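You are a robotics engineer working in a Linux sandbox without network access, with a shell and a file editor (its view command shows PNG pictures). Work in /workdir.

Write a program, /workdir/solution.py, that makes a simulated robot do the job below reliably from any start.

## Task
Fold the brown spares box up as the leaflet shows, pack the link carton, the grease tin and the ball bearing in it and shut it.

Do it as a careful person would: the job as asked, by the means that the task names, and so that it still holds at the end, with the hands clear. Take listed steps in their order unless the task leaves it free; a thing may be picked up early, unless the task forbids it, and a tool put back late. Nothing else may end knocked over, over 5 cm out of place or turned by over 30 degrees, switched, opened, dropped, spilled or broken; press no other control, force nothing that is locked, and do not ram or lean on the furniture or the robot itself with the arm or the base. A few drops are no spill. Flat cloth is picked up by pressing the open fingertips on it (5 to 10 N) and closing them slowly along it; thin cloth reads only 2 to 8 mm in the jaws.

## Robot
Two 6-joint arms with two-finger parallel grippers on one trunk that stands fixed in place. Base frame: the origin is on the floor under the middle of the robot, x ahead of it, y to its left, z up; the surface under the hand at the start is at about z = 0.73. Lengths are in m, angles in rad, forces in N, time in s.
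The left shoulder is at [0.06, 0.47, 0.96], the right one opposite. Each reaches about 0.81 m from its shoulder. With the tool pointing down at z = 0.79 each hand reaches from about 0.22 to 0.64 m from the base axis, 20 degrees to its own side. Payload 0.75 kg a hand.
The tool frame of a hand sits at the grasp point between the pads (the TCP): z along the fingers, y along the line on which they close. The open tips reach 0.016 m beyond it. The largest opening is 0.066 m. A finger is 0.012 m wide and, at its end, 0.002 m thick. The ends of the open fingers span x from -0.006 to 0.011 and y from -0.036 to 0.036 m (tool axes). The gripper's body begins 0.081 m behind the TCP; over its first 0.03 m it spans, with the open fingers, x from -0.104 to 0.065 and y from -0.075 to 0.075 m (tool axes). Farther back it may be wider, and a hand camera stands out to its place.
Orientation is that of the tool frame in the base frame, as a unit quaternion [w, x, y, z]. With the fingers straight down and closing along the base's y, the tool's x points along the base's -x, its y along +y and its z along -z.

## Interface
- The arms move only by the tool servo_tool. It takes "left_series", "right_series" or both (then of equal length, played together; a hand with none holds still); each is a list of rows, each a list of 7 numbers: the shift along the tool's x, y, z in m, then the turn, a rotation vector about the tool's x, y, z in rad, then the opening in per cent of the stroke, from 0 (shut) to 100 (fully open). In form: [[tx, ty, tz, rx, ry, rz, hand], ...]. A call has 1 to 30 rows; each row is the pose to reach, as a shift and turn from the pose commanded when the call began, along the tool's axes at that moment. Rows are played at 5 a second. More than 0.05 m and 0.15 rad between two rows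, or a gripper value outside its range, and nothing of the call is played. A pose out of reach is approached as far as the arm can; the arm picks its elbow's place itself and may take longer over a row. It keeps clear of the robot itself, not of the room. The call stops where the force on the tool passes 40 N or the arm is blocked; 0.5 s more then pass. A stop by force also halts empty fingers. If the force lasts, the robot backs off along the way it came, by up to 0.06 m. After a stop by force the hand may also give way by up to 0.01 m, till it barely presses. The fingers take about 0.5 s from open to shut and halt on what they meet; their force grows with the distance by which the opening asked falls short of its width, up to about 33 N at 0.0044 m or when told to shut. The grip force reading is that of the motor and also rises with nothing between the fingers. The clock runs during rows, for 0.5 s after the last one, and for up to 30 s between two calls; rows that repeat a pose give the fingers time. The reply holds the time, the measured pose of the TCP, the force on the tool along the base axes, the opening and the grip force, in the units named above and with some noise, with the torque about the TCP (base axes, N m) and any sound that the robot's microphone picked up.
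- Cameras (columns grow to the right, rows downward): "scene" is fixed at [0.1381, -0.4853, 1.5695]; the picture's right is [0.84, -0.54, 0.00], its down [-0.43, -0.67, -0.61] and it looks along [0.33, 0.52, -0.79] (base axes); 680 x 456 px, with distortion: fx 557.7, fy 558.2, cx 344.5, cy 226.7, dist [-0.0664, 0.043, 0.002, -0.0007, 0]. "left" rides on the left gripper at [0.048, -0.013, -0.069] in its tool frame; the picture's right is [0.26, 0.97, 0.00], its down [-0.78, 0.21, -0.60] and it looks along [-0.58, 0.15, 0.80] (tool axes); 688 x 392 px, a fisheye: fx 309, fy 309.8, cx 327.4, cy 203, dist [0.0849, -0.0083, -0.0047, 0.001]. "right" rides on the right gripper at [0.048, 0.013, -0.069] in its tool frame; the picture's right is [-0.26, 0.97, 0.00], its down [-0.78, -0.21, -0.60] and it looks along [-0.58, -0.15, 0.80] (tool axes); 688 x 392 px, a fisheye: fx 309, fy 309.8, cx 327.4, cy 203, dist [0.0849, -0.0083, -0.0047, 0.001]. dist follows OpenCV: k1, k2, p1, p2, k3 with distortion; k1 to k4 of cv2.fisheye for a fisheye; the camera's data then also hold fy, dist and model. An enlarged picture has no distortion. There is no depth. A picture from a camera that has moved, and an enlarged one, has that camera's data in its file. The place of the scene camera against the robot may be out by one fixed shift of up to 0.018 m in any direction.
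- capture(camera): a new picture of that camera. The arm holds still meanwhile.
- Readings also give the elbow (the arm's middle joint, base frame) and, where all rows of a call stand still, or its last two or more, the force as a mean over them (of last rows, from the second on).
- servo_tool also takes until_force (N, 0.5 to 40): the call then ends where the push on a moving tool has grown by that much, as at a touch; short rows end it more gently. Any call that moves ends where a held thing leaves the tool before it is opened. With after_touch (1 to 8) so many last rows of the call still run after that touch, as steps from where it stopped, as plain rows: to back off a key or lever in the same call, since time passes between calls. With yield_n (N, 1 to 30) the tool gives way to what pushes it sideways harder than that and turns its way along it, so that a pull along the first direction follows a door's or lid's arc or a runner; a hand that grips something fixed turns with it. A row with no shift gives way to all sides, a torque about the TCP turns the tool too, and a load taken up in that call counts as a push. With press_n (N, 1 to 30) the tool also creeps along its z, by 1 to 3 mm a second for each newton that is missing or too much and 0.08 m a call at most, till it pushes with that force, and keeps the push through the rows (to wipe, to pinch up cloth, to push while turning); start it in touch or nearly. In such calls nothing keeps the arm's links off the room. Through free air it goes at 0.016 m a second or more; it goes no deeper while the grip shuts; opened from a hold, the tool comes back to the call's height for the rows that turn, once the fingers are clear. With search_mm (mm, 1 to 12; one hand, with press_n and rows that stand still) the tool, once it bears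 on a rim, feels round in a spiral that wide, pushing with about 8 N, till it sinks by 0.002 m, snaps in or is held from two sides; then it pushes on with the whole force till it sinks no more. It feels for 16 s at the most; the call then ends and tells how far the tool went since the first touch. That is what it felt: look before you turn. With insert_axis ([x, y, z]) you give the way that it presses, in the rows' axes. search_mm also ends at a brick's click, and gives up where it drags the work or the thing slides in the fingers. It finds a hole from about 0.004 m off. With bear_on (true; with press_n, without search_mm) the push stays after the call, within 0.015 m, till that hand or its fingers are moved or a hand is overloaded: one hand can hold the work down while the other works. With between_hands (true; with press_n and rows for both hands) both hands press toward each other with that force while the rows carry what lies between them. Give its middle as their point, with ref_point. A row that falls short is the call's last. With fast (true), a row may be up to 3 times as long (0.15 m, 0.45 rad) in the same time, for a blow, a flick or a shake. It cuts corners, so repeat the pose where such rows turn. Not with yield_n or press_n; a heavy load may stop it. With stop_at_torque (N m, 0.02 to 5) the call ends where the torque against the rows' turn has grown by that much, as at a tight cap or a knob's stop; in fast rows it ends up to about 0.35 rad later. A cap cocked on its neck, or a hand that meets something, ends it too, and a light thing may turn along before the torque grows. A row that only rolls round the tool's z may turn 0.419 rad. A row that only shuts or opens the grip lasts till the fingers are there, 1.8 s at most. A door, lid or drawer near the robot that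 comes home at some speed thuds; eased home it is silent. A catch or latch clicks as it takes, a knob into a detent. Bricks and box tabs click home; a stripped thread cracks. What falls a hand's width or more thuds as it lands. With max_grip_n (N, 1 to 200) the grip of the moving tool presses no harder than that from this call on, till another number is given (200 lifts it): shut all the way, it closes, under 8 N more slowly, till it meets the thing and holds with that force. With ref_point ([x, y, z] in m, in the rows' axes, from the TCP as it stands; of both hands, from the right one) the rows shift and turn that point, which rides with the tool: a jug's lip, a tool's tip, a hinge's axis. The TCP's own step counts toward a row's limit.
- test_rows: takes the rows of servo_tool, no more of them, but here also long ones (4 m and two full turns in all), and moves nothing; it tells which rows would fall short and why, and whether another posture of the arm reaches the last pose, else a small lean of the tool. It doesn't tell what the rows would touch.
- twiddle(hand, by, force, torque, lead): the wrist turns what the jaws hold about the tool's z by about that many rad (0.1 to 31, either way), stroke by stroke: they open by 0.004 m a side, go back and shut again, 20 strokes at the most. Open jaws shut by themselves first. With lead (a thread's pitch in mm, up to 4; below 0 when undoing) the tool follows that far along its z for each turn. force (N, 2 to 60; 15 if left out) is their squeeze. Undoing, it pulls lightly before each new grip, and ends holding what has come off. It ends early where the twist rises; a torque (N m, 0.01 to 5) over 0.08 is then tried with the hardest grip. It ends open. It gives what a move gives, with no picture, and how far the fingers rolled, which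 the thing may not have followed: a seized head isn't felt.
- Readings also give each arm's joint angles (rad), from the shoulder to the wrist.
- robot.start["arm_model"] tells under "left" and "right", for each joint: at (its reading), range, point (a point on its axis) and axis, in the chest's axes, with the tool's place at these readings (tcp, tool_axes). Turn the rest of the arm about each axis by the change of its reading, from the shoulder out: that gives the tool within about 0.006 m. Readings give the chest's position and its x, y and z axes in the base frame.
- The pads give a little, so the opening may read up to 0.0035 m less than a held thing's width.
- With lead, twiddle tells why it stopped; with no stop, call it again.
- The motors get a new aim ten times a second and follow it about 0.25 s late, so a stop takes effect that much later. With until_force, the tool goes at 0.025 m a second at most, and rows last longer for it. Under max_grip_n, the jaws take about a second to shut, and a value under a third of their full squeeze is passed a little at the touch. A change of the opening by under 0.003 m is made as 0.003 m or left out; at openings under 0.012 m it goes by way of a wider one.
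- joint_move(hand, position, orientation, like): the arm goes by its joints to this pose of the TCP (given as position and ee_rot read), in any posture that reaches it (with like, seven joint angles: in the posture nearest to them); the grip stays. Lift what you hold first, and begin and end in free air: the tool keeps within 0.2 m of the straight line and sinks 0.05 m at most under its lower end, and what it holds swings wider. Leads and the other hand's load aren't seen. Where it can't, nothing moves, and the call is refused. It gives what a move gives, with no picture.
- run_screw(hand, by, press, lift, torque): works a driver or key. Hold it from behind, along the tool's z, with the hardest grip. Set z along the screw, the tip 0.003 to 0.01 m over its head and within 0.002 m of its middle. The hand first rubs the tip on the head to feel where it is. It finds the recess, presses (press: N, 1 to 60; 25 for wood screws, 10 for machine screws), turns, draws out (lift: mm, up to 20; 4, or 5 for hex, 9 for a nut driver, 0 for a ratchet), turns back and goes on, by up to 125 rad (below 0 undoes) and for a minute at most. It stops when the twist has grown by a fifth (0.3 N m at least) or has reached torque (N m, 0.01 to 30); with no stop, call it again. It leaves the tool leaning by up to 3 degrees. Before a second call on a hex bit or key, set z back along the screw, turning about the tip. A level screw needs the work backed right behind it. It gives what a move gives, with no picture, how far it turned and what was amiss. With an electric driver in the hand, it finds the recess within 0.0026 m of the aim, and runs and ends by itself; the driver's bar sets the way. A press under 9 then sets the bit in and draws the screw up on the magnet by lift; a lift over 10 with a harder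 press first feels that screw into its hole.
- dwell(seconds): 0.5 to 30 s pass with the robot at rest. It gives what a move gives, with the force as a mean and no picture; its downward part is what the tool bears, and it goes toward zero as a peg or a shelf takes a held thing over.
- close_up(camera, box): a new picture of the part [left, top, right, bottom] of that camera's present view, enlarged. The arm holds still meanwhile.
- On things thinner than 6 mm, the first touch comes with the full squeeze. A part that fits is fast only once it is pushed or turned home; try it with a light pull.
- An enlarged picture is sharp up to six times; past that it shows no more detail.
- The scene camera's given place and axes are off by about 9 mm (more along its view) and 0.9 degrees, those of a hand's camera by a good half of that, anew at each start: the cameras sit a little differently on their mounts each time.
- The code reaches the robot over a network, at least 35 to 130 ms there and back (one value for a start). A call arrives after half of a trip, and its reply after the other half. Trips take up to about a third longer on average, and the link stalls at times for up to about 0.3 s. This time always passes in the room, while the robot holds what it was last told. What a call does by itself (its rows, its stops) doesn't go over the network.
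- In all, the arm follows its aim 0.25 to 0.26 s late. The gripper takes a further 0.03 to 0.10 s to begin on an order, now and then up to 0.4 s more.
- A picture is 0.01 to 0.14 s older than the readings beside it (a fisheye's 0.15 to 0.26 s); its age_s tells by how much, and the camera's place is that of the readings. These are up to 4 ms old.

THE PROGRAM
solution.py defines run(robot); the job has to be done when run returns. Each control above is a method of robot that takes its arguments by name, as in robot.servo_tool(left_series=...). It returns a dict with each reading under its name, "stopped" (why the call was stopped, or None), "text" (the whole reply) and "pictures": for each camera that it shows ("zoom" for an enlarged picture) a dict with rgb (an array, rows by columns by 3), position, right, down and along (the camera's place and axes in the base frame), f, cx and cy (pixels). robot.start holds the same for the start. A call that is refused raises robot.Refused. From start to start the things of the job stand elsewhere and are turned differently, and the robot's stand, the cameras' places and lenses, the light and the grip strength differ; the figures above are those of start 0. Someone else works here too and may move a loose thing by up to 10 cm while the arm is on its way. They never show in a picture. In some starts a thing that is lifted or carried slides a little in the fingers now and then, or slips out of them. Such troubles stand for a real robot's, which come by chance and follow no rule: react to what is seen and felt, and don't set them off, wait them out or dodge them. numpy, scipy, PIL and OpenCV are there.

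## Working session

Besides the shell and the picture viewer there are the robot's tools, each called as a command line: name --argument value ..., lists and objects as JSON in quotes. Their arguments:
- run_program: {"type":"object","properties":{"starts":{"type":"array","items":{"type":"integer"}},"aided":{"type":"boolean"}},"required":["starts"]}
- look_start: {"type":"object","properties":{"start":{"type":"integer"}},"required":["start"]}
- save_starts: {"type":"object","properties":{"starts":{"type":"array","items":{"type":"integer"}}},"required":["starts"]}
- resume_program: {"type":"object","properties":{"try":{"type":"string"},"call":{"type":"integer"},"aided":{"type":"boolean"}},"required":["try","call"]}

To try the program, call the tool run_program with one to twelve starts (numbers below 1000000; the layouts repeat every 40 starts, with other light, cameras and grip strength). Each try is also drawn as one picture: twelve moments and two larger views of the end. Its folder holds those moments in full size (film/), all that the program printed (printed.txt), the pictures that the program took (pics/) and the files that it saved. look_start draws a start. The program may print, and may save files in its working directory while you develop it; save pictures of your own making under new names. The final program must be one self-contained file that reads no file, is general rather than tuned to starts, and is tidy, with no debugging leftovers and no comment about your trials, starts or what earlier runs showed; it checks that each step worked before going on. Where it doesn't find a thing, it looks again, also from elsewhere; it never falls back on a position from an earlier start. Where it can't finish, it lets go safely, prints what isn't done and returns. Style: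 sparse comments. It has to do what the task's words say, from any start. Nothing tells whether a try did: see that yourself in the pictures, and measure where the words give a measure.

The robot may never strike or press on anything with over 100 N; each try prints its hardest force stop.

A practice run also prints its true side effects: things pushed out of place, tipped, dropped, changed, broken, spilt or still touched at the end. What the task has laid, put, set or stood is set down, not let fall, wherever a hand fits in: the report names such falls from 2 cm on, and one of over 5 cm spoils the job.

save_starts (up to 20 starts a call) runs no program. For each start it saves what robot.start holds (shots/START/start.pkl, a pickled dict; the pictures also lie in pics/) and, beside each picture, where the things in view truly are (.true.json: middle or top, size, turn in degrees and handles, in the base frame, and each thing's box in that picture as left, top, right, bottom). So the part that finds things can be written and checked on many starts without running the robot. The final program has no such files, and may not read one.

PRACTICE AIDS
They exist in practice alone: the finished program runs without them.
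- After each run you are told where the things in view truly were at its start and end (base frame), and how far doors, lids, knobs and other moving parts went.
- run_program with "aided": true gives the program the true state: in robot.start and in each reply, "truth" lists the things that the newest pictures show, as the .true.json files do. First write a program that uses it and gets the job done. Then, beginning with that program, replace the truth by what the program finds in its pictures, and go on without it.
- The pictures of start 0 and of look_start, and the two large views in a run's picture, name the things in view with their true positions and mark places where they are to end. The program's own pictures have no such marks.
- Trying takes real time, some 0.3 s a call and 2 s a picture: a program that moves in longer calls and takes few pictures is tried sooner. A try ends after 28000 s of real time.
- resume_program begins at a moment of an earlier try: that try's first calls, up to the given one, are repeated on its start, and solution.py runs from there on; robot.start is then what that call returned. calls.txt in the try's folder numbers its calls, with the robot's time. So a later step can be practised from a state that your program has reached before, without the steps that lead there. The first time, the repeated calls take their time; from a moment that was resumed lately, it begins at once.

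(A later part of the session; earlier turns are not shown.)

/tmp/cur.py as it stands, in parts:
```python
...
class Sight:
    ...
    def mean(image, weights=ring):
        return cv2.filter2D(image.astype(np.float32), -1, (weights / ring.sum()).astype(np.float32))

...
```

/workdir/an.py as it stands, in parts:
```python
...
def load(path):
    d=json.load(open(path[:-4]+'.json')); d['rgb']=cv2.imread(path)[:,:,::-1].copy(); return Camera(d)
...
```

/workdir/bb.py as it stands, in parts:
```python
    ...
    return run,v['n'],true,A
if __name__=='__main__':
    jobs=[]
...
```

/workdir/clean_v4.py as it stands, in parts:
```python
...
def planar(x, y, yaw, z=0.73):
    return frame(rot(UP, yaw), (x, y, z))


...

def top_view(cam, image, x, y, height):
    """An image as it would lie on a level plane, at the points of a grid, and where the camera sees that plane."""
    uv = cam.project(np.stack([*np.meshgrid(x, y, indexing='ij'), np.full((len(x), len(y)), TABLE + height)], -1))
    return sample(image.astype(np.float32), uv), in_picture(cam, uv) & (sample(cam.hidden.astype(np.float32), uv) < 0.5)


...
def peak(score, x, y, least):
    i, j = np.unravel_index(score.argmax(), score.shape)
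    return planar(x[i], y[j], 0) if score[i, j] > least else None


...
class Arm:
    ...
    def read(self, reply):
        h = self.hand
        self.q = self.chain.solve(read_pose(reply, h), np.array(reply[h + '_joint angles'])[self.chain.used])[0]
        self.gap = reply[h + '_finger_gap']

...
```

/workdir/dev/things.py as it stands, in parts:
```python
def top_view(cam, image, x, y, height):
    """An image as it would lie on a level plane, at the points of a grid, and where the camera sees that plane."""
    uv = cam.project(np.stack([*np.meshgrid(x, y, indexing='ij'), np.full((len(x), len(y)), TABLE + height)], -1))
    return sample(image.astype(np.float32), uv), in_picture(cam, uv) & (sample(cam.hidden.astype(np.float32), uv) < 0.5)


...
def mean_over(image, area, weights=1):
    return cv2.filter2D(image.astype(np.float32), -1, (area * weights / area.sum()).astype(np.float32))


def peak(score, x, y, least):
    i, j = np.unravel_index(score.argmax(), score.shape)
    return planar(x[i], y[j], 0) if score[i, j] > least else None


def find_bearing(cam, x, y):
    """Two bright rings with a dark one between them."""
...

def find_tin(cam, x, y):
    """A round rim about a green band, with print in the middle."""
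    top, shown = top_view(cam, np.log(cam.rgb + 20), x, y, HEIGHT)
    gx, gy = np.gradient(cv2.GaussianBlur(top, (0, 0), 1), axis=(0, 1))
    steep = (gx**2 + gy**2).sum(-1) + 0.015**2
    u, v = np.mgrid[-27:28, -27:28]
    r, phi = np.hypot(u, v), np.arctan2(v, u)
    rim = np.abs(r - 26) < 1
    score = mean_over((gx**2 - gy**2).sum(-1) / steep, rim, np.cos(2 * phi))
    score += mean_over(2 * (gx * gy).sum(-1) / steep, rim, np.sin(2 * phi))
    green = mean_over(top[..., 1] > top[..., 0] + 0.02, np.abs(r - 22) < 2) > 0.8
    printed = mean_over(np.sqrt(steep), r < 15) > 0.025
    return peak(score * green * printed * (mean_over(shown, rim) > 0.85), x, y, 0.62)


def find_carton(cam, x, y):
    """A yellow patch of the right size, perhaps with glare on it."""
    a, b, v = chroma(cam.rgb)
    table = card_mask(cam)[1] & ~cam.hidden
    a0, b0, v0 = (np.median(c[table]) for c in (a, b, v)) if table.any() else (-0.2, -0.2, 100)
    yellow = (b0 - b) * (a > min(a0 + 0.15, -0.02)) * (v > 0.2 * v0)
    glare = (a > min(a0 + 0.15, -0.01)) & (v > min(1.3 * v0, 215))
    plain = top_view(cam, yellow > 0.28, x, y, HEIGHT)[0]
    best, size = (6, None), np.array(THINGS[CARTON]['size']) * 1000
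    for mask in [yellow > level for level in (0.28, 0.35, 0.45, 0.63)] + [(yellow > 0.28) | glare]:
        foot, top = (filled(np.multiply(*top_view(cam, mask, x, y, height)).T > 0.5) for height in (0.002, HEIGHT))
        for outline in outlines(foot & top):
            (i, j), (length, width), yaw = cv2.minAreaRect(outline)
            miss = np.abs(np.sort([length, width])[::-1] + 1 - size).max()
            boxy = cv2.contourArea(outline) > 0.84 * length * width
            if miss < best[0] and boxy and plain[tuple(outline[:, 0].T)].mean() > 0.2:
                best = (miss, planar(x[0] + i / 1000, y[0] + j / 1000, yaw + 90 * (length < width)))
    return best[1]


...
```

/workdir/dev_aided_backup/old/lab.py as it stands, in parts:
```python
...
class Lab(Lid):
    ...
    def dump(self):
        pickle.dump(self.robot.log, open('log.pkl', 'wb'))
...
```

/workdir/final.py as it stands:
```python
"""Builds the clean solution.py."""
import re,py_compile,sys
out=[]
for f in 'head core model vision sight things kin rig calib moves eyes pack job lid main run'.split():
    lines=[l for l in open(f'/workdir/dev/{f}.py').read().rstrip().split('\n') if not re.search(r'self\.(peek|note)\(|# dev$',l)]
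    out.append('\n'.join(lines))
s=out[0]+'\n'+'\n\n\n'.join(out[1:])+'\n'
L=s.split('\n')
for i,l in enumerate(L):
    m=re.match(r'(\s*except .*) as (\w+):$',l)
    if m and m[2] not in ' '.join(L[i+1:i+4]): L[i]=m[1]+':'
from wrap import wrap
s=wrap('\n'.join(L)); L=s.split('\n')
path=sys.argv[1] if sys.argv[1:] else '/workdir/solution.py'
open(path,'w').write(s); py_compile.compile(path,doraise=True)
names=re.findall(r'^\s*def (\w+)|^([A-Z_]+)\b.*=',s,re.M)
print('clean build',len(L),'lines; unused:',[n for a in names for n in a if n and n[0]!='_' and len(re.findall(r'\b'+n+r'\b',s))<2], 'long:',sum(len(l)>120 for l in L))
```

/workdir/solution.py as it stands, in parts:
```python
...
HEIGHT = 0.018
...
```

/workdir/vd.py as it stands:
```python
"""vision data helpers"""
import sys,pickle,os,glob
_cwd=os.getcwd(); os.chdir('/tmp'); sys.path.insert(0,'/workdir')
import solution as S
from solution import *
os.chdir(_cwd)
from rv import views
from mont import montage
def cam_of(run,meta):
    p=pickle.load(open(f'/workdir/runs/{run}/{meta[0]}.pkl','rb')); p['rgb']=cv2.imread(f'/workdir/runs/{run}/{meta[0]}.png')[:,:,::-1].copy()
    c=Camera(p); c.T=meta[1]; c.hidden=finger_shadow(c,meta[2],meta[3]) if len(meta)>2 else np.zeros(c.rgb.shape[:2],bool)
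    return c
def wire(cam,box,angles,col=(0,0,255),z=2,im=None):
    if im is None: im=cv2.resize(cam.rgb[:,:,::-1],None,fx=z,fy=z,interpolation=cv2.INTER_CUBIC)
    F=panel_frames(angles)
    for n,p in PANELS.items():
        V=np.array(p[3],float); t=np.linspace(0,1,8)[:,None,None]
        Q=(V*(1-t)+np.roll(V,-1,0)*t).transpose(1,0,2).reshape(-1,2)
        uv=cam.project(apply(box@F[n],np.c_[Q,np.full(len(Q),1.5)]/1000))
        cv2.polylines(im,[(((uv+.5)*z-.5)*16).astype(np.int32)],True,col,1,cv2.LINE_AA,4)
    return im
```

View /workdir/pics/m.png

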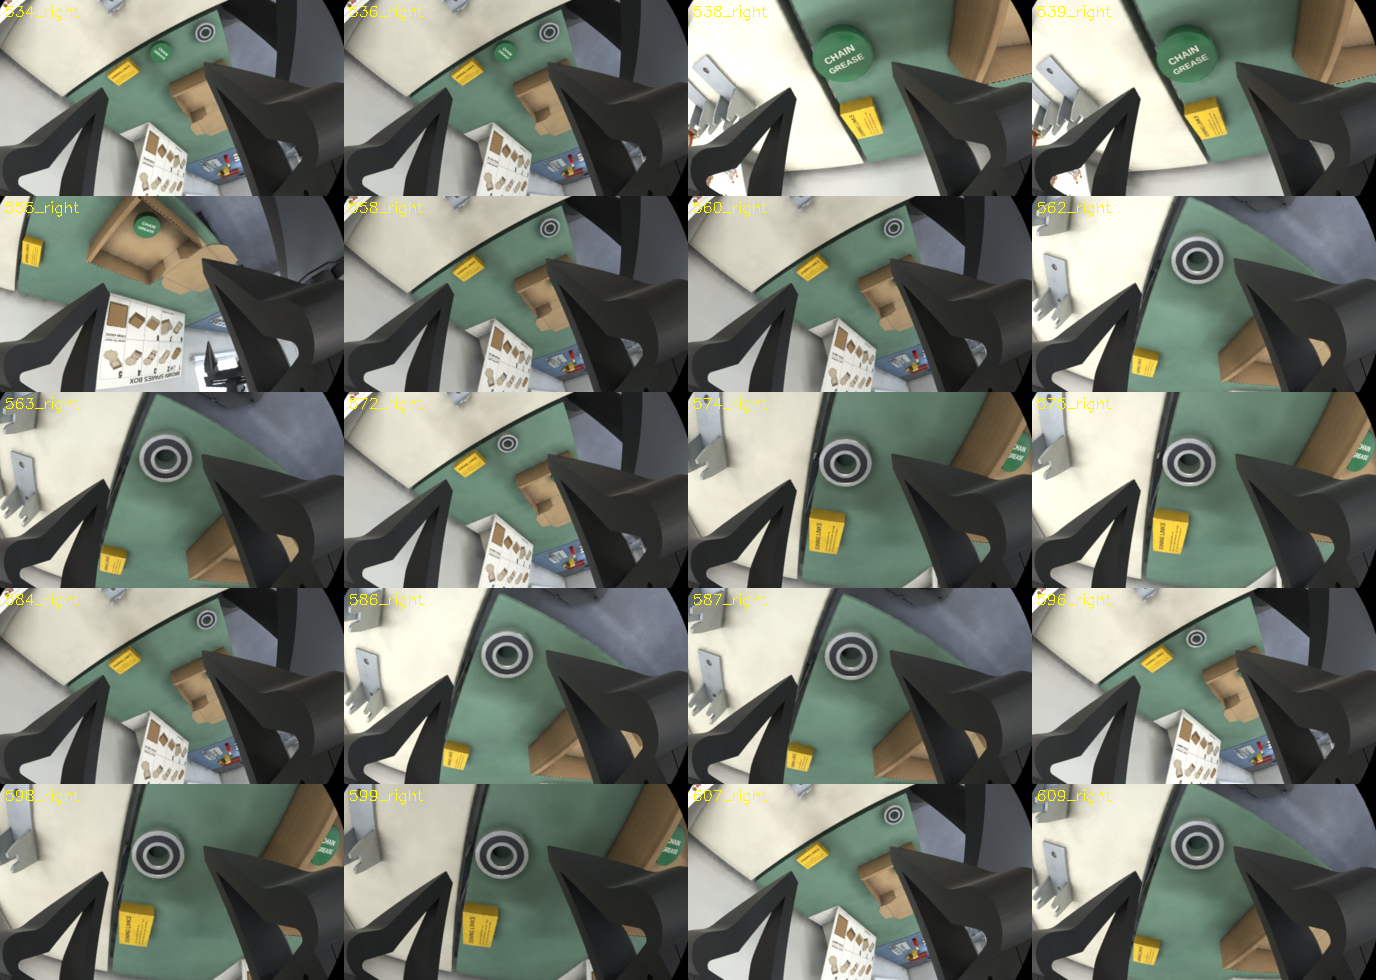

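```bash
cd /workdir; cat tt.py; sed -n 1,40p an.py; grep -n "def hand_picture" -A16 solution.py; grep -n "def chroma" -A8 solution.py; grep -n "class Camera" -A30 solution.py; grep -n "def pack" -A22 clean_v3.py
```

```text
from vd import *
import collections,time
runs=[os.path.basename(r) for a in sys.argv[1].split(',') for r in sorted(glob.glob(f'runs/{a}*')) if os.path.exists(r+'/views.pkl')]
E=collections.defaultdict(list); t0=time.time()
for run in runs:
    cks=sorted(glob.glob(f'runs/{run}/ck_*.pkl'))
    if not cks: continue
    edges=pickle.load(open(cks[0],'rb'))['edges']
    for v in views(run):
        if v['kind']=='box': continue
        c=cam_of(run,v['cam'])
        for n in ([v['name']] if v['kind']=='thing' else v['things']):
            T=v['things'][n]; inbox=np.abs(apply(inv(v['box']),T[:3,3])[:2]).max()<0.08
            uv=c.project(T[:3,3]+np.array([[i,j,0.018] for i in (-.025,.025) for j in (-.025,.025)])); vis=(in_picture(c,uv)&(sample(c.hidden.astype(np.float32),uv[None])[0]<.5)).all()
            F=find_thing(c,n,*edges)
            if F is None:
                if vis: print('missed',run,v['n'],v['kind'],n,T[:2,3].round(2),'inbox'*int(inbox))
                continue
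            d=np.r_[(F-T)[:2,3]*1000,((yaw_of(F)-yaw_of(T)+90)%180-90)*(n==CARTON)]
            if np.abs(d).max()>6: print('off',run,v['n'],v['kind'],n,d.round(1),T[:2,3].round(2))
            else: E[v['kind'],n].append(d)
for k in sorted(E): print(k,len(E[k]),np.mean(E[k],0).round(1),np.std(E[k],0).round(1))
print(time.time()-t0)
import sys,json,glob,pickle
exec(open('/workdir/dev/core.py').read())
np.set_printoptions(suppress=True,linewidth=200,precision=4)
def load(path):
    d=json.load(open(path[:-4]+'.json')); d['rgb']=cv2.imread(path)[:,:,::-1].copy(); return Camera(d)
def rectify(cam,B,xr,yr,s,z=0.003):
    Y,X=np.meshgrid(np.arange(*yr,1/s),np.arange(*xr,1/s))
    P=apply(B,np.stack([X/1000,Y/1000,np.full_like(X,z)],-1))
    uv=cam.project(P).astype(np.float32)
    return cv2.remap(cam.rgb,uv[...,0],uv[...,1],cv2.INTER_CUBIC)
894:    def hand_picture(self, hand):
895-        cam, arm = Camera(self.listen(self.robot.capture(camera=hand))['pictures'][hand]), self.arms[hand]
896-        cam.T, cam.hidden = arm.pose() @ arm.mount, finger_shadow(cam, arm.mount, arm.gap)
897-        return cam
898-
899-
900-PARK = {h: frame(axes(DOWN, [0, 1, 0]), [0.27, 0.52 * k, 1.0]) for h, k in zip(HANDS, (1, -1))}
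901-
902-
903-def yaw_of(T):
904-    return np.degrees(np.arctan2(T[1, 0], T[0, 0]))
905-
906-
907-def watch_pose(arm, target, offset):
908-    """The pose that shows the hand camera a point from this offset, in the part of the picture above the fingers."""
909-    offset = np.asarray(offset, float)
910-    aim = arm.mount[:3, :3] @ [0, -0.27, 0.96]
195:def chroma(rgb):
196-    im = cv2.blur(rgb, (3, 3)).astype(np.float32) + 2
197-    return np.log(im[..., 0] / im[..., 1]), np.log(im[..., 2] / im[..., 1]), im.mean(2)
198-
199-
200-def card_mask(cam):
201-    """Pixels of the card's colour, and of the table's."""
202-    a, b, v = chroma(cam.rgb)
203-    lit = (v > max(50, np.median(v[~cam.hidden]) / 2)) & ~cam.hidden
76:class Camera:
77-    def __init__(self, pic):
78-        self.rgb = unclip(pic['rgb'])
79-        self.hidden = np.zeros(self.rgb.shape[:2], bool)
80-        R = np.column_stack([pic['right'], pic['down'], pic['along']]).astype(float)
81-        self.T = frame(Rot.from_matrix(R).as_matrix(), pic['position'])
82-        self.f = np.array([pic['f'], pic.get('fy', pic['f'])], float)
83-        self.c = np.array([pic['cx'], pic['cy']], float)
84-        self.model = pic.get('model')
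85-        self.dist = np.array(pic.get('dist', []), float)
86-
87-    def pixels(self, P):
88-        """Pixels of points given in the camera's axes."""
89-        P = np.asarray(P, float)
90-        x, y, z = P[..., 0], P[..., 1], P[..., 2]
91-        k = self.dist
92-        if self.model == 'fisheye':
93-            r = np.maximum(np.hypot(x, y), 1e-9)
94-            t = np.minimum(np.arctan2(r, z), 1.55)
95-            s = t * (1 + t**2 * (k[0] + t**2 * (k[1] + t**2 * (k[2] + t**2 * k[3])))) / r
96-            u, v = x * s, y * s
97-        else:
98-            z = np.maximum(z, 1e-3)
99-            u, v = x / z, y / z
100-            if len(k):
101-                r2 = np.minimum(u * u + v * v, 2.0)
102-                s = 1 + r2 * (k[0] + r2 * (k[1] + r2 * k[4]))
103-                u, v = (u * s + 2 * k[2] * u * v + k[3] * (r2 + 2 * u * u),
104-                        v * s + k[2] * (r2 + 2 * v * v) + 2 * k[3] * u * v)
105-        return np.stack([u, v], -1) * self.f + self.c
106-
1848:    def pack(self):
1849-        def off_spot(name):
1850-            return np.linalg.norm(apply(inv(self.box), self.things[name][:3, 3])[:2] * 1000 - THINGS[name]['spot'])
1851-
1852-        def inside(name):
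1853-            return np.abs(apply(inv(self.box), self.things[name][:3, 3])[:2]).max() < 0.075
1854-
1855-        self.stow()
1856-        self.survey()
1857-        for _ in range(10):
1858-            self.place('packing', 0.012)
1859-            self.find_things(THINGS, any(map(inside, THINGS)))
1860-            astray = [name for name in THINGS if inside(name) and off_spot(name) > 14]
1861-            outside = [name for name in THINGS if not inside(name)]
1862-            if astray:
1863-                self.attempt(self.rake, astray[0], apply(self.box, np.r_[THINGS[astray[0]]['spot'], 0] / 1000)[:2])
1864-            elif outside:
1865-                self.stow(outside)
1866-                self.attempt(self.put_in, outside[0])
1867-            else:
1868-                return
1869-            self.survey(60)
1870-        raise Trouble('could not pack all three things')
```

```bash
cd /workdir; cat > ft.py <<'E'
"""ft.py: tin / bearing scores in the right hand's pictures of unaided runs."""
import sys,glob,json,pickle,cv2,numpy as np
from multiprocessing import Pool
src=open('/workdir/clean_v4.py').read()
src=src.replace("    return planar(x[i], y[j], 0) if score[i, j] > least else None","    return (x[i], y[j], score)")
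G={}; exec(src,G)
def one(p):
    d=json.load(open(p[:-4]+'.json')); d['rgb']=cv2.imread(p)[:,:,::-1].copy()
    cam=G['Camera'](d); cam.hidden=G['finger_shadow'](cam,G['MOUNT']['right'],0.066)
    t=G['find_thing'](cam,G['TIN'],0.27,-0.33); b=G['find_thing'](cam,G['BEARING'],0.27,-0.33)
    it=np.unravel_index(t[2].argmax(),t[2].shape); ib=np.unravel_index(b[2].argmax(),b[2].shape)
    win=lambda S,i:float(S[max(i[0]-6,0):i[0]+7,max(i[1]-6,0):i[1]+7].max())
    return p,t[0],t[1],float(t[2].max()),win(b[2],it),b[0],b[1],float(b[2].max()),win(t[2],ib)
if __name__=='__main__':
    n=lambda s:int(s.split('/')[-1].split('_')[0])
    fs=[f for r in sorted(glob.glob('runs/119_*')+glob.glob('runs/105_*')+glob.glob('runs/104_*')) for f in sorted(glob.glob(r+'/pics/*right.png'),key=n) if 0<n(f)<(640 if r[-2:] in('87','16') else 900)]
    print(len(fs))
    with Pool(4) as P: R=P.map(one,fs,8)
    pickle.dump(R,open('pics/ft.pkl','wb'))
E
nproc; time OMP_NUM_THREADS=1 timeout 560 python3 ft.py; python3 -c "
import pickle,numpy as np
R=pickle.load(open('pics/ft.pkl','rb'))
A=np.array([r[1:] for r in R])
t=A[:,2]>.62
print('tin hits',t.sum()); print('bearing score at tin hit',np.histogram(A[t,3],[-1,.1,.2,.3,.4,.45,.5,.55,.6,.7,2]))
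for r in R:
    if r[3]>.62 and r[4]>.35: print(r[0],np.round(r[1:],2))
b=A[:,6]>.55
print('bearing hits',b.sum(),np.histogram(A[b,6],[.55,.6,.65,.7,.8,.9,2]))
print('tin score at bearing hit',np.histogram(A[b,7],[-1,.01,.2,.3,.4,.5,.62,.7,2]))
"
```

```text
2
1973
tin hits 672
bearing score at tin hit (array([596,   3,   1,   0,   0,   0,   2,   2,   0,  68]), array([-1.  ,  0.1 ,  0.2 ,  0.3 ,  0.4 ,  0.45,  0.5 ,  0.55,  0.6 ,
        0.7 ,  2.  ]))
runs/105_start75/pics/458_right.png [ 0.37 -0.29  0.67  0.58  0.37 -0.29  0.58  0.67]
runs/105_start75/pics/463_right.png [ 0.37 -0.29  0.71  0.59  0.37 -0.29  0.59  0.71]
runs/119_start116/pics/458_right.png [ 0.43 -0.24  0.78  0.79  0.43 -0.24  0.79  0.78]
runs/119_start116/pics/460_right.png [ 0.43 -0.25  0.77  0.75  0.43 -0.24  0.79  0.76]
runs/119_start116/pics/462_right.png [ 0.43 -0.23  0.82  0.78  0.42 -0.23  0.78  0.82]
runs/119_start116/pics/463_right.png [ 0.42 -0.23  0.82  0.81  0.42 -0.23  0.81  0.82]
runs/119_start116/pics/471_right.png [ 0.32 -0.25  0.78  0.72  0.32 -0.25  0.72  0.78]
runs/119_start116/pics/473_right.png [ 0.3  -0.24  0.81  0.78  0.31 -0.23  0.78  0.81]
runs/119_start116/pics/474_right.png [ 0.31 -0.23  0.81  0.81  0.31 -0.23  0.81  0.81]
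runs/119_start116/pics/483_right.png [ 0.41 -0.25  0.79  0.79  0.41 -0.25  0.79  0.79]
runs/119_start116/pics/485_right.png [ 0.41 -0.23  0.81  0.78  0.41 -0.24  0.78  0.81]
runs/119_start116/pics/486_right.png [ 0.41 -0.23  0.83  0.82  0.41 -0.24  0.82  0.83]
runs/119_start116/pics/497_right.png [ 0.32 -0.26  0.79  0.73  0.31 -0.25  0.73  0.79]
runs/119_start116/pics/499_right.png [ 0.31 -0.24  0.8   0.77  0.31 -0.24  0.77  0.8 ]
runs/119_start116/pics/500_right.png [ 0.31 -0.24  0.81  0.8   0.31 -0.24  0.8   0.81]
runs/119_start116/pics/508_right.png [ 0.43 -0.25  0.76  0.79  0.43 -0.24  0.79  0.76]
runs/119_start116/pics/510_right.png [ 0.43 -0.23  0.77  0.8   0.43 -0.23  0.8   0.77]
runs/119_start116/pics/511_right.png [ 0.43 -0.23  0.77  0.82  0.43 -0.23  0.82  0.77]
runs/119_start116/pics/521_right.png [ 0.37 -0.25  0.78  0.75  0.36 -0.25  0.75  0.78]
runs/119_start116/pics/523_right.png [ 0.36 -0.24  0.82  0.76  0.36 -0.24  0.76  0.82]
runs/119_start116/pics/524_right.png [ 0.36 -0.24  0.82  0.8   0.36 -0.24  0.8   0.82]
runs/119_start116/pics/533_right.png [ 0.42 -0.25  0.77  0.8   0.42 -0.24  0.8   0.77]
runs/119_start116/pics/535_right.png [ 0.42 -0.23  0.78  0.77  0.42 -0.24  0.77  0.78]
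runs/119_start116/pics/536_right.png [ 0.42 -0.23  0.8   0.81  0.42 -0.24  0.81  0.8 ]
runs/119_start116/pics/546_right.png [ 0.32 -0.25  0.81  0.55  0.31 -0.25  0.72  0.8 ]
runs/119_start116/pics/548_right.png [ 0.31 -0.24  0.8   0.76  0.31 -0.24  0.76  0.8 ]
runs/119_start116/pics/549_right.png [ 0.31 -0.24  0.82  0.77  0.31 -0.24  0.77  0.82]
runs/119_start116/pics/558_right.png [ 0.42 -0.25  0.79  0.78  0.43 -0.25  0.78  0.79]
runs/119_start116/pics/560_right.png [ 0.42 -0.24  0.8   0.79  0.42 -0.24  0.79  0.8 ]
runs/119_start116/pics/561_right.png [ 0.42 -0.23  0.8   0.81  0.42 -0.24  0.81  0.8 ]
runs/119_start116/pics/570_right.png [ 0.32 -0.25  0.78  0.74  0.32 -0.25  0.74  0.78]
runs/119_start116/pics/572_right.png [ 0.31 -0.24  0.82  0.74  0.31 -0.24  0.74  0.82]
runs/119_start116/pics/573_right.png [ 0.31 -0.24  0.83  0.78  0.31 -0.24  0.78  0.83]
runs/119_start116/pics/597_right.png [ 0.42 -0.25  0.78  0.78  0.42 -0.25  0.78  0.78]
runs/119_start116/pics/599_right.png [ 0.42 -0.25  0.81  0.78  0.42 -0.25  0.78  0.81]
runs/119_start116/pics/601_right.png [ 0.42 -0.24  0.78  0.78  0.42 -0.24  0.78  0.78]
runs/119_start116/pics/602_right.png [ 0.42 -0.24  0.8   0.8   0.42 -0.24  0.8   0.8 ]
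runs/119_start116/pics/613_right.png [ 0.32 -0.25  0.81  0.51  0.31 -0.25  0.72  0.78]
runs/119_start116/pics/615_right.png [ 0.3  -0.24  0.81  0.74  0.3  -0.24  0.74  0.81]
runs/119_start116/pics/616_right.png [ 0.3  -0.24  0.8   0.8   0.3  -0.24  0.8   0.8 ]
runs/119_start116/pics/626_right.png [ 0.36 -0.25  0.79  0.76  0.36 -0.25  0.76  0.79]
runs/119_start116/pics/628_right.png [ 0.35 -0.24  0.82  0.77  0.35 -0.24  0.77  0.82]
runs/119_start116/pics/629_right.png [ 0.36 -0.24  0.83  0.8   0.35 -0.24  0.8   0.83]
runs/119_start116/pics/639_right.png [ 0.43 -0.25  0.77  0.79  0.43 -0.25  0.79  0.77]
runs/119_start87/pics/059_right.png [ 0.37 -0.12  0.84  0.85  0.37 -0.12  0.85  0.84]
runs/119_start87/pics/060_right.png [ 0.37 -0.12  0.84  0.85  0.37 -0.13  0.85  0.84]
runs/119_start87/pics/070_right.png [ 0.36 -0.22  0.85  0.85  0.36 -0.22  0.85  0.85]
runs/119_start87/pics/076_right.png [ 0.36 -0.22  0.88  0.84  0.36 -0.22  0.84  0.88]
runs/119_start87/pics/089_right.png [ 0.35 -0.22  0.92  0.85  0.35 -0.22  0.85  0.92]
runs/119_start87/pics/534_right.png [ 0.35 -0.22  0.9   0.84  0.35 -0.22  0.84  0.9 ]
runs/119_start87/pics/536_right.png [ 0.35 -0.22  0.89  0.84  0.35 -0.22  0.84  0.89]
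runs/119_start87/pics/558_right.png [ 0.35 -0.22  0.87  0.83  0.36 -0.22  0.83  0.87]
runs/119_start87/pics/560_right.png [ 0.35 -0.22  0.87  0.83  0.35 -0.22  0.83  0.87]
runs/119_start87/pics/562_right.png [ 0.35 -0.23  0.8   0.8   0.35 -0.23  0.8   0.8 ]
runs/119_start87/pics/563_right.png [ 0.35 -0.23  0.8   0.86  0.35 -0.23  0.86  0.8 ]
runs/119_start87/pics/572_right.png [ 0.47 -0.23  0.89  0.85  0.46 -0.23  0.85  0.89]
runs/119_start87/pics/574_right.png [ 0.46 -0.24  0.76  0.84  0.46 -0.24  0.84  0.76]
runs/119_start87/pics/575_right.png [ 0.46 -0.24  0.73  0.82  0.46 -0.24  0.82  0.73]
runs/119_start87/pics/584_right.png [ 0.35 -0.22  0.88  0.86  0.35 -0.22  0.86  0.88]
runs/119_start87/pics/586_right.png [ 0.35 -0.23  0.78  0.78  0.35 -0.24  0.78  0.78]
runs/119_start87/pics/587_right.png [ 0.35 -0.23  0.77  0.82  0.35 -0.23  0.82  0.77]
runs/119_start87/pics/596_right.png [ 0.46 -0.22  0.94  0.82  0.46 -0.22  0.82  0.94]
runs/119_start87/pics/598_right.png [ 0.46 -0.23  0.73  0.83  0.45 -0.24  0.83  0.73]
runs/119_start87/pics/607_right.png [ 0.35 -0.22  0.87  0.85  0.35 -0.22  0.85  0.87]
runs/119_start87/pics/609_right.png [ 0.35 -0.23  0.85  0.82  0.35 -0.24  0.82  0.85]
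runs/119_start87/pics/610_right.png [ 0.35 -0.23  0.84  0.87  0.35 -0.23  0.87  0.84]
runs/119_start87/pics/618_right.png [ 0.46 -0.22  0.93  0.81  0.46 -0.22  0.81  0.93]
runs/119_start87/pics/620_right.png [ 0.46 -0.23  0.74  0.81  0.45 -0.24  0.81  0.74]
runs/119_start87/pics/621_right.png [ 0.46 -0.23  0.77  0.83  0.45 -0.24  0.83  0.77]
runs/119_start87/pics/629_right.png [ 0.35 -0.22  0.88  0.84  0.35 -0.22  0.84  0.88]
runs/119_start87/pics/631_right.png [ 0.35 -0.23  0.77  0.79  0.35 -0.23  0.79  0.77]
runs/119_start87/pics/632_right.png [ 0.35 -0.23  0.78  0.85  0.35 -0.23  0.85  0.78]
bearing hits 864 (array([ 36,  35,  51, 309, 433,   0]), array([0.55, 0.6 , 0.65, 0.7 , 0.8 , 0.9 , 2.  ]))
tin score at bearing hit (array([762,   0,   0,   0,   0,   9,   5,  88]), array([-1.  ,  0.01,  0.2 ,  0.3 ,  0.4 ,  0.5 ,  0.62,  0.7 ,  2.  ]))
real	4m27.226s
user	7m57.779s
sys	0m49.061s
```

```bash
cd /workdir; cat > fc.py <<'E'
import pickle,json,cv2,numpy as np
G={}; exec(open('clean_v4.py').read(),G)
R=pickle.load(open('pics/ft.pkl','rb'))
def crop(p,x,y,s):
    d=json.load(open(p[:-4]+'.json')); d['rgb']=cv2.imread(p)[:,:,::-1].copy(); cam=G['Camera'](d)
    im=G['top_view'](cam,cam.rgb,x+np.arange(-.04,.04,.001),y+np.arange(-.04,.04,.001),G['HEIGHT'])[0][:,:,::-1].astype(np.uint8).copy()
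    cv2.putText(im,f"{p.split('/')[1].split('start')[1]} {s:.2f}",(1,10),0,.35,(0,0,255),1); return im
B=sorted([r for r in R if .45<r[7]<.66],key=lambda r:r[7]); T=sorted([r for r in R if .5<r[3]<.72],key=lambda r:r[3])
print(len(B),len(T))
def sheet(ims):
    while len(ims)%16: ims.append(ims[0]*0)
    return np.vstack([np.hstack(ims[i:i+16]) for i in range(0,len(ims),16)])
pick=lambda L,n:[L[int(i)] for i in np.unique(np.linspace(0,len(L)-1,min(n,len(L))).round())]
a=sheet([crop(r[0],r[5],r[6],r[7]) for r in pick(B,96)]); b=sheet([crop(r[0],r[1],r[2],r[3]) for r in pick(T,48)])
cv2.imwrite('pics/m.png',np.vstack([a,a[:8]*0+255,b]))
E
python3 fc.py
```

```text
120 61
```

View /workdir/pics/m.png

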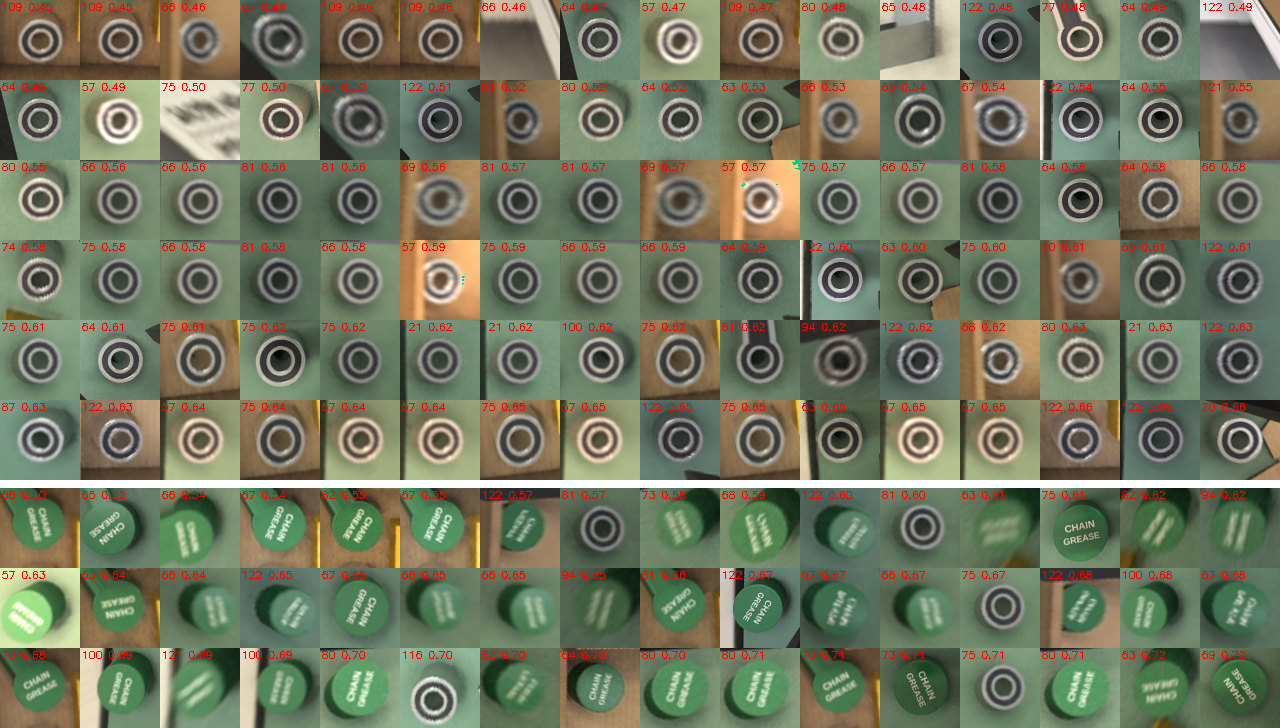

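```bash
cd /workdir; cat > fg.py <<'E'
import pickle,json,cv2,numpy as np
G={}; exec(open('clean_v4.py').read(),G)
R=pickle.load(open('pics/ft.pkl','rb'))
r=np.hypot(*np.mgrid[-27:28,-27:28]); out=[]
for q in R:
  for kind,x,y,ok in (('tin',q[1],q[2],q[3]>.55 and q[4]<.35),('bear',q[5],q[6],q[7]>.52)):
    if not ok: continue
    p=q[0]; d=json.load(open(p[:-4]+'.json')); d['rgb']=cv2.imread(p)[:,:,::-1].copy(); cam=G['Camera'](d)
    top=G['top_view'](cam,np.log(cam.rgb+20),x+np.arange(-27,28)/1000,y+np.arange(-27,28)/1000,G['HEIGHT'])[0]
    g=top[...,1]-top[...,0]; m=np.abs(r-19)<4
    out.append((kind,p,g[m].mean(),(top[...,1]-(top[...,0]+top[...,2])/2)[m].mean()))
for k in('tin','bear'):
    A=np.array([o[2:] for o in out if o[0]==k]); print(k,len(A)); print(np.percentile(A,[0,1,5,50,95,99,100],axis=0).round(2).T)
print(sorted([(round(float(o[2]),2),o[1][5:]) for o in out if o[0]=='tin'])[:8])
print(sorted([(round(float(o[2]),2),o[1][5:]) for o in out if o[0]=='bear'])[-5:])
E
python3 fg.py; ls -d runs/*/ | wc -l
```

```text
tin 613
[[0.08 0.13 0.3  0.43 0.49 0.52 0.58]
 [0.09 0.13 0.29 0.39 0.44 0.46 0.49]]
bear 872
[[-0.14 -0.12 -0.1  -0.03  0.03  0.05  0.06]
 [-0.03 -0.02 -0.01  0.01  0.03  0.04  0.04]]
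[(0.08, '105_start77/pics/043_right.png'), (0.11, '104_start57/pics/501_right.png'), (0.11, '119_start116/pics/029_right.png'), (0.11, '119_start116/pics/031_right.png'), (0.11, '119_start116/pics/046_right.png'), (0.11, '119_start87/pics/045_right.png'), (0.13, '105_start70/pics/059_right.png'), (0.13, '119_start116/pics/582_right.png')]
[(0.06, '119_start116/pics/471_right.png'), (0.06, '119_start116/pics/497_right.png'), (0.06, '119_start116/pics/546_right.png'), (0.06, '119_start116/pics/570_right.png'), (0.06, '119_start116/pics/613_right.png')]
186
```

```bash
cd /workdir; python3 - <<'E'
import re
s=open('dev/things.py').read()
old=s[s.index('def find_tin'):s.index('def find_carton')]
new='''def find_tin(cam, x, y):
    """A round rim about a green band, with print in the middle. Glare takes most of the green away."""
    top, shown = top_view(cam, np.log(cam.rgb + 20), x, y, HEIGHT)
    gx, gy = np.gradient(cv2.GaussianBlur(top, (0, 0), 1), axis=(0, 1))
    steep = (gx**2 + gy**2).sum(-1) + 0.015**2
    u, v = np.mgrid[-27:28, -27:28]
    r, phi = np.hypot(u, v), np.arctan2(v, u)
    rim = np.abs(r - 26) < 1
    score = mean_over((gx**2 - gy**2).sum(-1) / steep, rim, np.cos(2 * phi))
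    score += mean_over(2 * (gx * gy).sum(-1) / steep, rim, np.sin(2 * phi))
    if (bearing := find_bearing(cam, x, y)) is not None:
        score *= np.hypot(x[:, None] - bearing[0, 3], y - bearing[1, 3]) > 0.03
    green = mean_over(top[..., 1] > top[..., 0] + 0.02, np.abs(r - 22) < 2) > 0.8
    green &= mean_over(top @ [-0.5, 1, -0.5], np.abs(r - 19) < 4) > 0.055
    printed = mean_over(np.sqrt(steep), r < 15) > 0.025
    return peak(score * green * printed * (mean_over(shown, rim) > 0.85), x, y, 0.62)


'''
open('dev/things.py','w').write(s.replace(old,new))
E
python3 final.py; cat > fh.py <<'E'
import pickle,json,cv2,numpy as np
from multiprocessing import Pool
G={}; exec(open('solution.py').read(),G)
R=[q for q in pickle.load(open('pics/ft.pkl','rb')) if q[3]>.62 or q[8]>.4]
def one(q):
    p=q[0]; d=json.load(open(p[:-4]+'.json')); d['rgb']=cv2.imread(p)[:,:,::-1].copy(); cam=G['Camera'](d)
    cam.hidden=G['finger_shadow'](cam,G['MOUNT']['right'],0.066)
    T=G['find_thing'](cam,G['TIN'],0.27,-0.33)
    if T is None: return q,None,None,None
    x,y=T[:2,3]; top=G['top_view'](cam,cam.rgb,x+np.arange(-.04,.04,.001),y+np.arange(-.04,.04,.001),G['HEIGHT'])[0]
    g=(np.log(top+20)@[-.5,1,-.5])[np.abs(np.hypot(*np.mgrid[-40:40,-40:40])-19)<4].mean() if top.shape[:2]==(80,80) else 1
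    return q,(x,y),g,top[:80,:80,::-1].astype(np.uint8)
if __name__=='__main__':
    with Pool(2) as P: O=P.map(one,R,8)
    true=[o for o in O if o[0][3]>.62 and o[0][4]<.35]
    print('true before',len(true),'kept',sum(o[1] is not None and np.hypot(o[1][0]-o[0][1],o[1][1]-o[0][2])<.003 for o in true))
    print('on bearing now',sum(o[1] is not None and o[0][7]>.5 and np.hypot(o[1][0]-o[0][5],o[1][1]-o[0][6])<.02 for o in O))
    L=sorted([o for o in O if o[1]],key=lambda o:o[2])[:32]
    cv2.imwrite('pics/m.png',np.vstack([np.hstack([o[3] for o in L[i:i+16]]) for i in (0,16)]))
E
OMP_NUM_THREADS=1 python3 fh.py
```

```text
clean build 2002 lines; unused: ['run'] long: 0
true before 600 kept 596
on bearing now 0
```

View /workdir/pics/m.png

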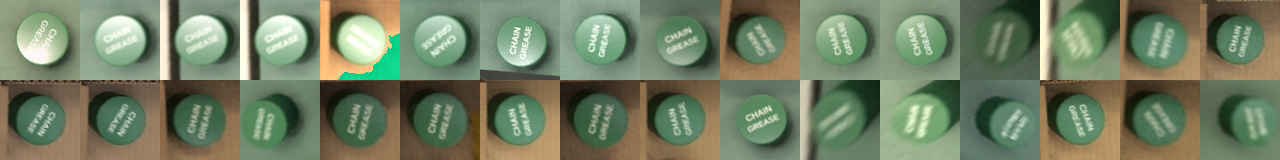

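```bash
cd /workdir; cp solution.py clean_v5.py; cat cr2.py; sed -n '/def crease_inner/,$p' dev/job.py; grep -n "def grip_front" -A22 dev/moves.py
```

```text
import re,glob,sys
for d in sorted(glob.glob('runs/*')):
    n=int(d.split('/')[1][:3])
    if n<int(sys.argv[1]): continue
    try: L=open(d+'/log.txt').read().split('\n')
    except: continue
    A={};out=[];on=False;nxt=False
    for l in L:
        B=dict(A)
        for k,v in re.findall(r' (top|inner|front)=(-?\d+)',l): A[k]=v
        if 'prise up the bend' in l: out.append('PRY')
        m=re.search(r'WRONG.*bend:(\S+)',l)
        if m and 'look' in l and not A.get('front'): out.append(m[1])
        if 'crease the inner' in l: on=True; out.append('crease')
        if 'raise the front' in l: on=False
        if on and 'peek top' in l: out.append(f"before {B.get('top')}/{B.get('inner')} max {A.get('top')}/{A.get('inner')}"); nxt=True
        elif nxt and 'look' in l: out.append(f"rest {A.get('top')}/{A.get('inner')}"); nxt=False
    if out: print(d[5:],' '.join(out))
    def crease_inner(self, x=-28, tilt=0):
        """Bends the inner wall's two stiff creases while the front wall is held flat."""
        def row(bend, lean, gap, reach, load, pull):
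            angles = dict(top=0.7 * bend, inner=0.3 * bend)
            T = self.against('inner', angles, (x, -reach), stance(AY, tilt, -lean), -1, gap)
            return T, gap, self.force(panel_frames(angles)['inner'][:3, :3] @ [0, -pull, load])

        self.hold('left', (12, -110), stance(AX, 42), 25)
        edge = on_panel('inner', 0, -190, self.angles, 0) * 1000
        R = stance(AY, tilt, -44)
        self.travel('right', self.at([x, edge[1] - 9, 12], R, -1, 0.06), 0.06)
        self.settle('right', self.at([x, edge[1] - 7, 2.5], R, -1, 0.06))
        under = self.at([x, -170, 2.5], R, -1, 0.06), 0.06, None
        path = [(30, 48, 0.055, 159, 4, 0), (43, 48, 0.045, 160, 8, 4), (56, 48, 0.036, 161, 9, 5), (70, 48, 0.032, 162, 9, 5), (85, 48, 0.03, 163, 9, 5),
                (100, 48, 0.03, 164, 9, 5), (120, 48, 0.03, 166, 9, 5), (135, 48, 0.028, 168, 9, 5)]
        self.work('right', [under] + [row(*p) for p in path], step=0.008, hold=2)
        self.peek('top', 'right', -1, 0.3, (0, -100, 30))
        self.work('right', [row(bend, 48, 0.03, 172, 0, 0) for bend in (110, 80, 55)], step=0.012)

    def lift_front(self, x=-10, tilt=20, top=76):
        """Takes the upright inner wall between the fingers and pulls the front wall off the table by it."""
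        bend, inner = self.angles['bend'], self.angles['inner']

        def row(front, gap, load):
            slope = bend + front * (98 - bend) / top
            angles = dict(front=front, top=slope - front - inner, inner=inner)
            p = on_panel('inner', x, -170, angles) * 1000
            return self.at(p, stance(AY, tilt, slope - 90)), gap, self.force(panel_frames(angles)['front'][:3, 2] * load)

        start = row(self.angles['front'], 0.03, 0)[0]
        self.travel('right', start @ frame(p=[0, 0, -0.035]), 0.03)
        self.work('right', [(start, 0.03, None)], step=0.012)
        self.work('right', [(start, 0.0, None)], hold=4, grip=20)
        self.work('right', [row(a, 0.0, 5) for a in np.linspace(10, top, 6)], step=0.008, hold=1)
        self.peek('lift', 'right', 0, 0.3, (0, -100, 30))
        self.work('right', [row(a, 0.0, 0) for a in (60, 38)], step=0.012)
        self.work('right', [row(38, 0.04, 0)], hold=1)
        self.move('right', row(38, 0.04, 0)[0] @ frame(p=[0, 0, -0.04]))

    def roll_in(self, x=-25, tilt=25):
        """The upper finger leans the inner wall over, the lower one stands the front up; then they squeeze."""
        def row(front, slope, lean, spare, load):
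            bend = slope - front
            angles = dict(front=front, top=min(0.8 * bend, 92), inner=max(0.2 * bend, bend - 92))
            F, R = panel_frames(angles), stance(AY, tilt * (1 - lean / 48), -lean)
            tip = on_panel('inner', x, -178, angles, 0)
            wall = (apply(F['front'], [[x / 1000, y, 0] for y in np.linspace(-0.138, -0.09, 49)]) - tip) @ R
            gap = np.clip(-wall[wall[:, 2] < max(wall[0, 2] + 1e-4, 0), 1].min() + spare / 1000, 0, STROKE)
            return self.against('inner', angles, (x, -178), R, 1, gap), gap, self.force(load)

        front, slope = self.angles['front'], self.angles['front'] + self.angles['bend']
        first = row(front, slope, 48, 30, (0, 0, 0))
        self.clicks = 0
        self.travel('right', frame(p=self.force([0, -0.012, 0.012 * (slope > 130)])) @ first[0], first[1])
        start = [(front + 10, 122, 25, 1), (50, 140, 15, 2), (54, 154, 8, 3)]
        self.work('right', [first] + [row(max(f, front), max(a, slope), 48, spare, (0, 2, -down)) for f, a, spare, down in start], step=0.01)
        path = [(56, 157, 48, 0, (0, 3, -2)), (72, 159, 48, 0, (0, 4, -1)), (87, 163, 46, 0, (0, 5, 0)), (88, 178, 38, 0, (0, 4, -2)), (88, 195, 27, 0, (0, 4, -5)),
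                (89, 215, 14, 0, (0, 3, -6)), (89, 238, 4, 0, (0, 3, -3)), (90, 258, 2, 0, (0, 3, 0)), (90, 270, 1, -2, (0, 3, 0))]
        for f, a, *rest in path:
            self.work('right', [row(max(f, front), max(a, slope), *rest)], step=0.008, hold=1)
            a in (163, 215, 270) and self.peek(str((f, a)), 'right', 1, 0.3, (0, -80, 40))

    def straddle_wall(self, x=-25, tilt=25):
        """Takes the rolled wall between the fingers afresh."""
        R = stance(AY, tilt, -1)
        self.travel('right', self.at([x, -91, 66], R, -1, 0.045), 0.045)
        self.work('right', [(self.at([x, -91, 21], R, -1, 0.045), 0.045, None), (self.at([x, -88, 21], R, -1, 0.008), 0.008, None)], step=0.008, hold=1)

    def seat_wall(self, tilt=25):
        """Rocks the squeezed wall, so that the inner one slides down and its tabs find their slots."""
        low = self.tip('right', -1)
        for lean in (1, 6, 11, 4, -3, -8, -13, -16):
            T = self.at([low[0], -88, low[2]], stance(AY, tilt, -lean), -1, self.arms['right'].gap)
            if self.clicks < 2 and self.reaches('right', T):
                self.work('right', [(T, 0.0, self.force([0, 0, 4 * min(lean, 0) / 5]))], hold=2, turn=0.04)
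        self.work('right', [(self.arms['right'].goal, 0.025, None)], hold=2)
        self.move('right', self.arms['right'].goal @ frame(p=[0, 0, -0.06]))
        self.peek('out', 'right', 1, 0.3, (0, -80, 40))

    def press_wall(self):
        """Presses the rolled wall down over each tab, and then square."""
        for x, force in ((-45, 15), (45, 15), (0, 29)):
            self.press('right', self.at([x, -81, 53], stance(AY, 25)), force, 0.0)
            self.lift_off('right')
154:    def grip_front(self, x=-30, tilt=35):
155-        R = stance(AY, tilt)
156-        self.travel('right', self.at([x, -83, 68], R), 0.035)
157-        self.settle('right', self.at([x, -83, 60], R))
158-        self.move('right', self.at([x, -83, 28], R), step=0.012, hold=1)
159-        self.move('right', self.arms['right'].goal, gap=0, hold=4, grip=20)
160-        self.holder = ('right', 4, inv(self.arms['right'].pose()) @ self.box)
161-
162-    def release_front(self):
163-        self.holder = None
164-        self.move('right', self.arms['right'].goal, gap=0.03, hold=1)
165-        clear = self.arms['right'].goal @ frame(p=[0, 0, -0.045])
166-        self.move('right', clear, frame(p=[0, -0.1, 0]) @ clear)
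167-
168-    def least_tilt(self, hand, p, close, least=0):
169-        d = self.arms[hand].chain.shoulder - p
170-        return next((t for t in range(least, 44, 2) if np.linalg.norm(d + stance(close, t)[:, 2] * WRIST) < REACH), 44)
171-
172-    def follow(self):
173-        hand, _, held = self.holder
174-        B = self.arms[hand].pose() @ held
175-        self.box = planar(*B[:2, 3], yaw_of(B))
176-
```

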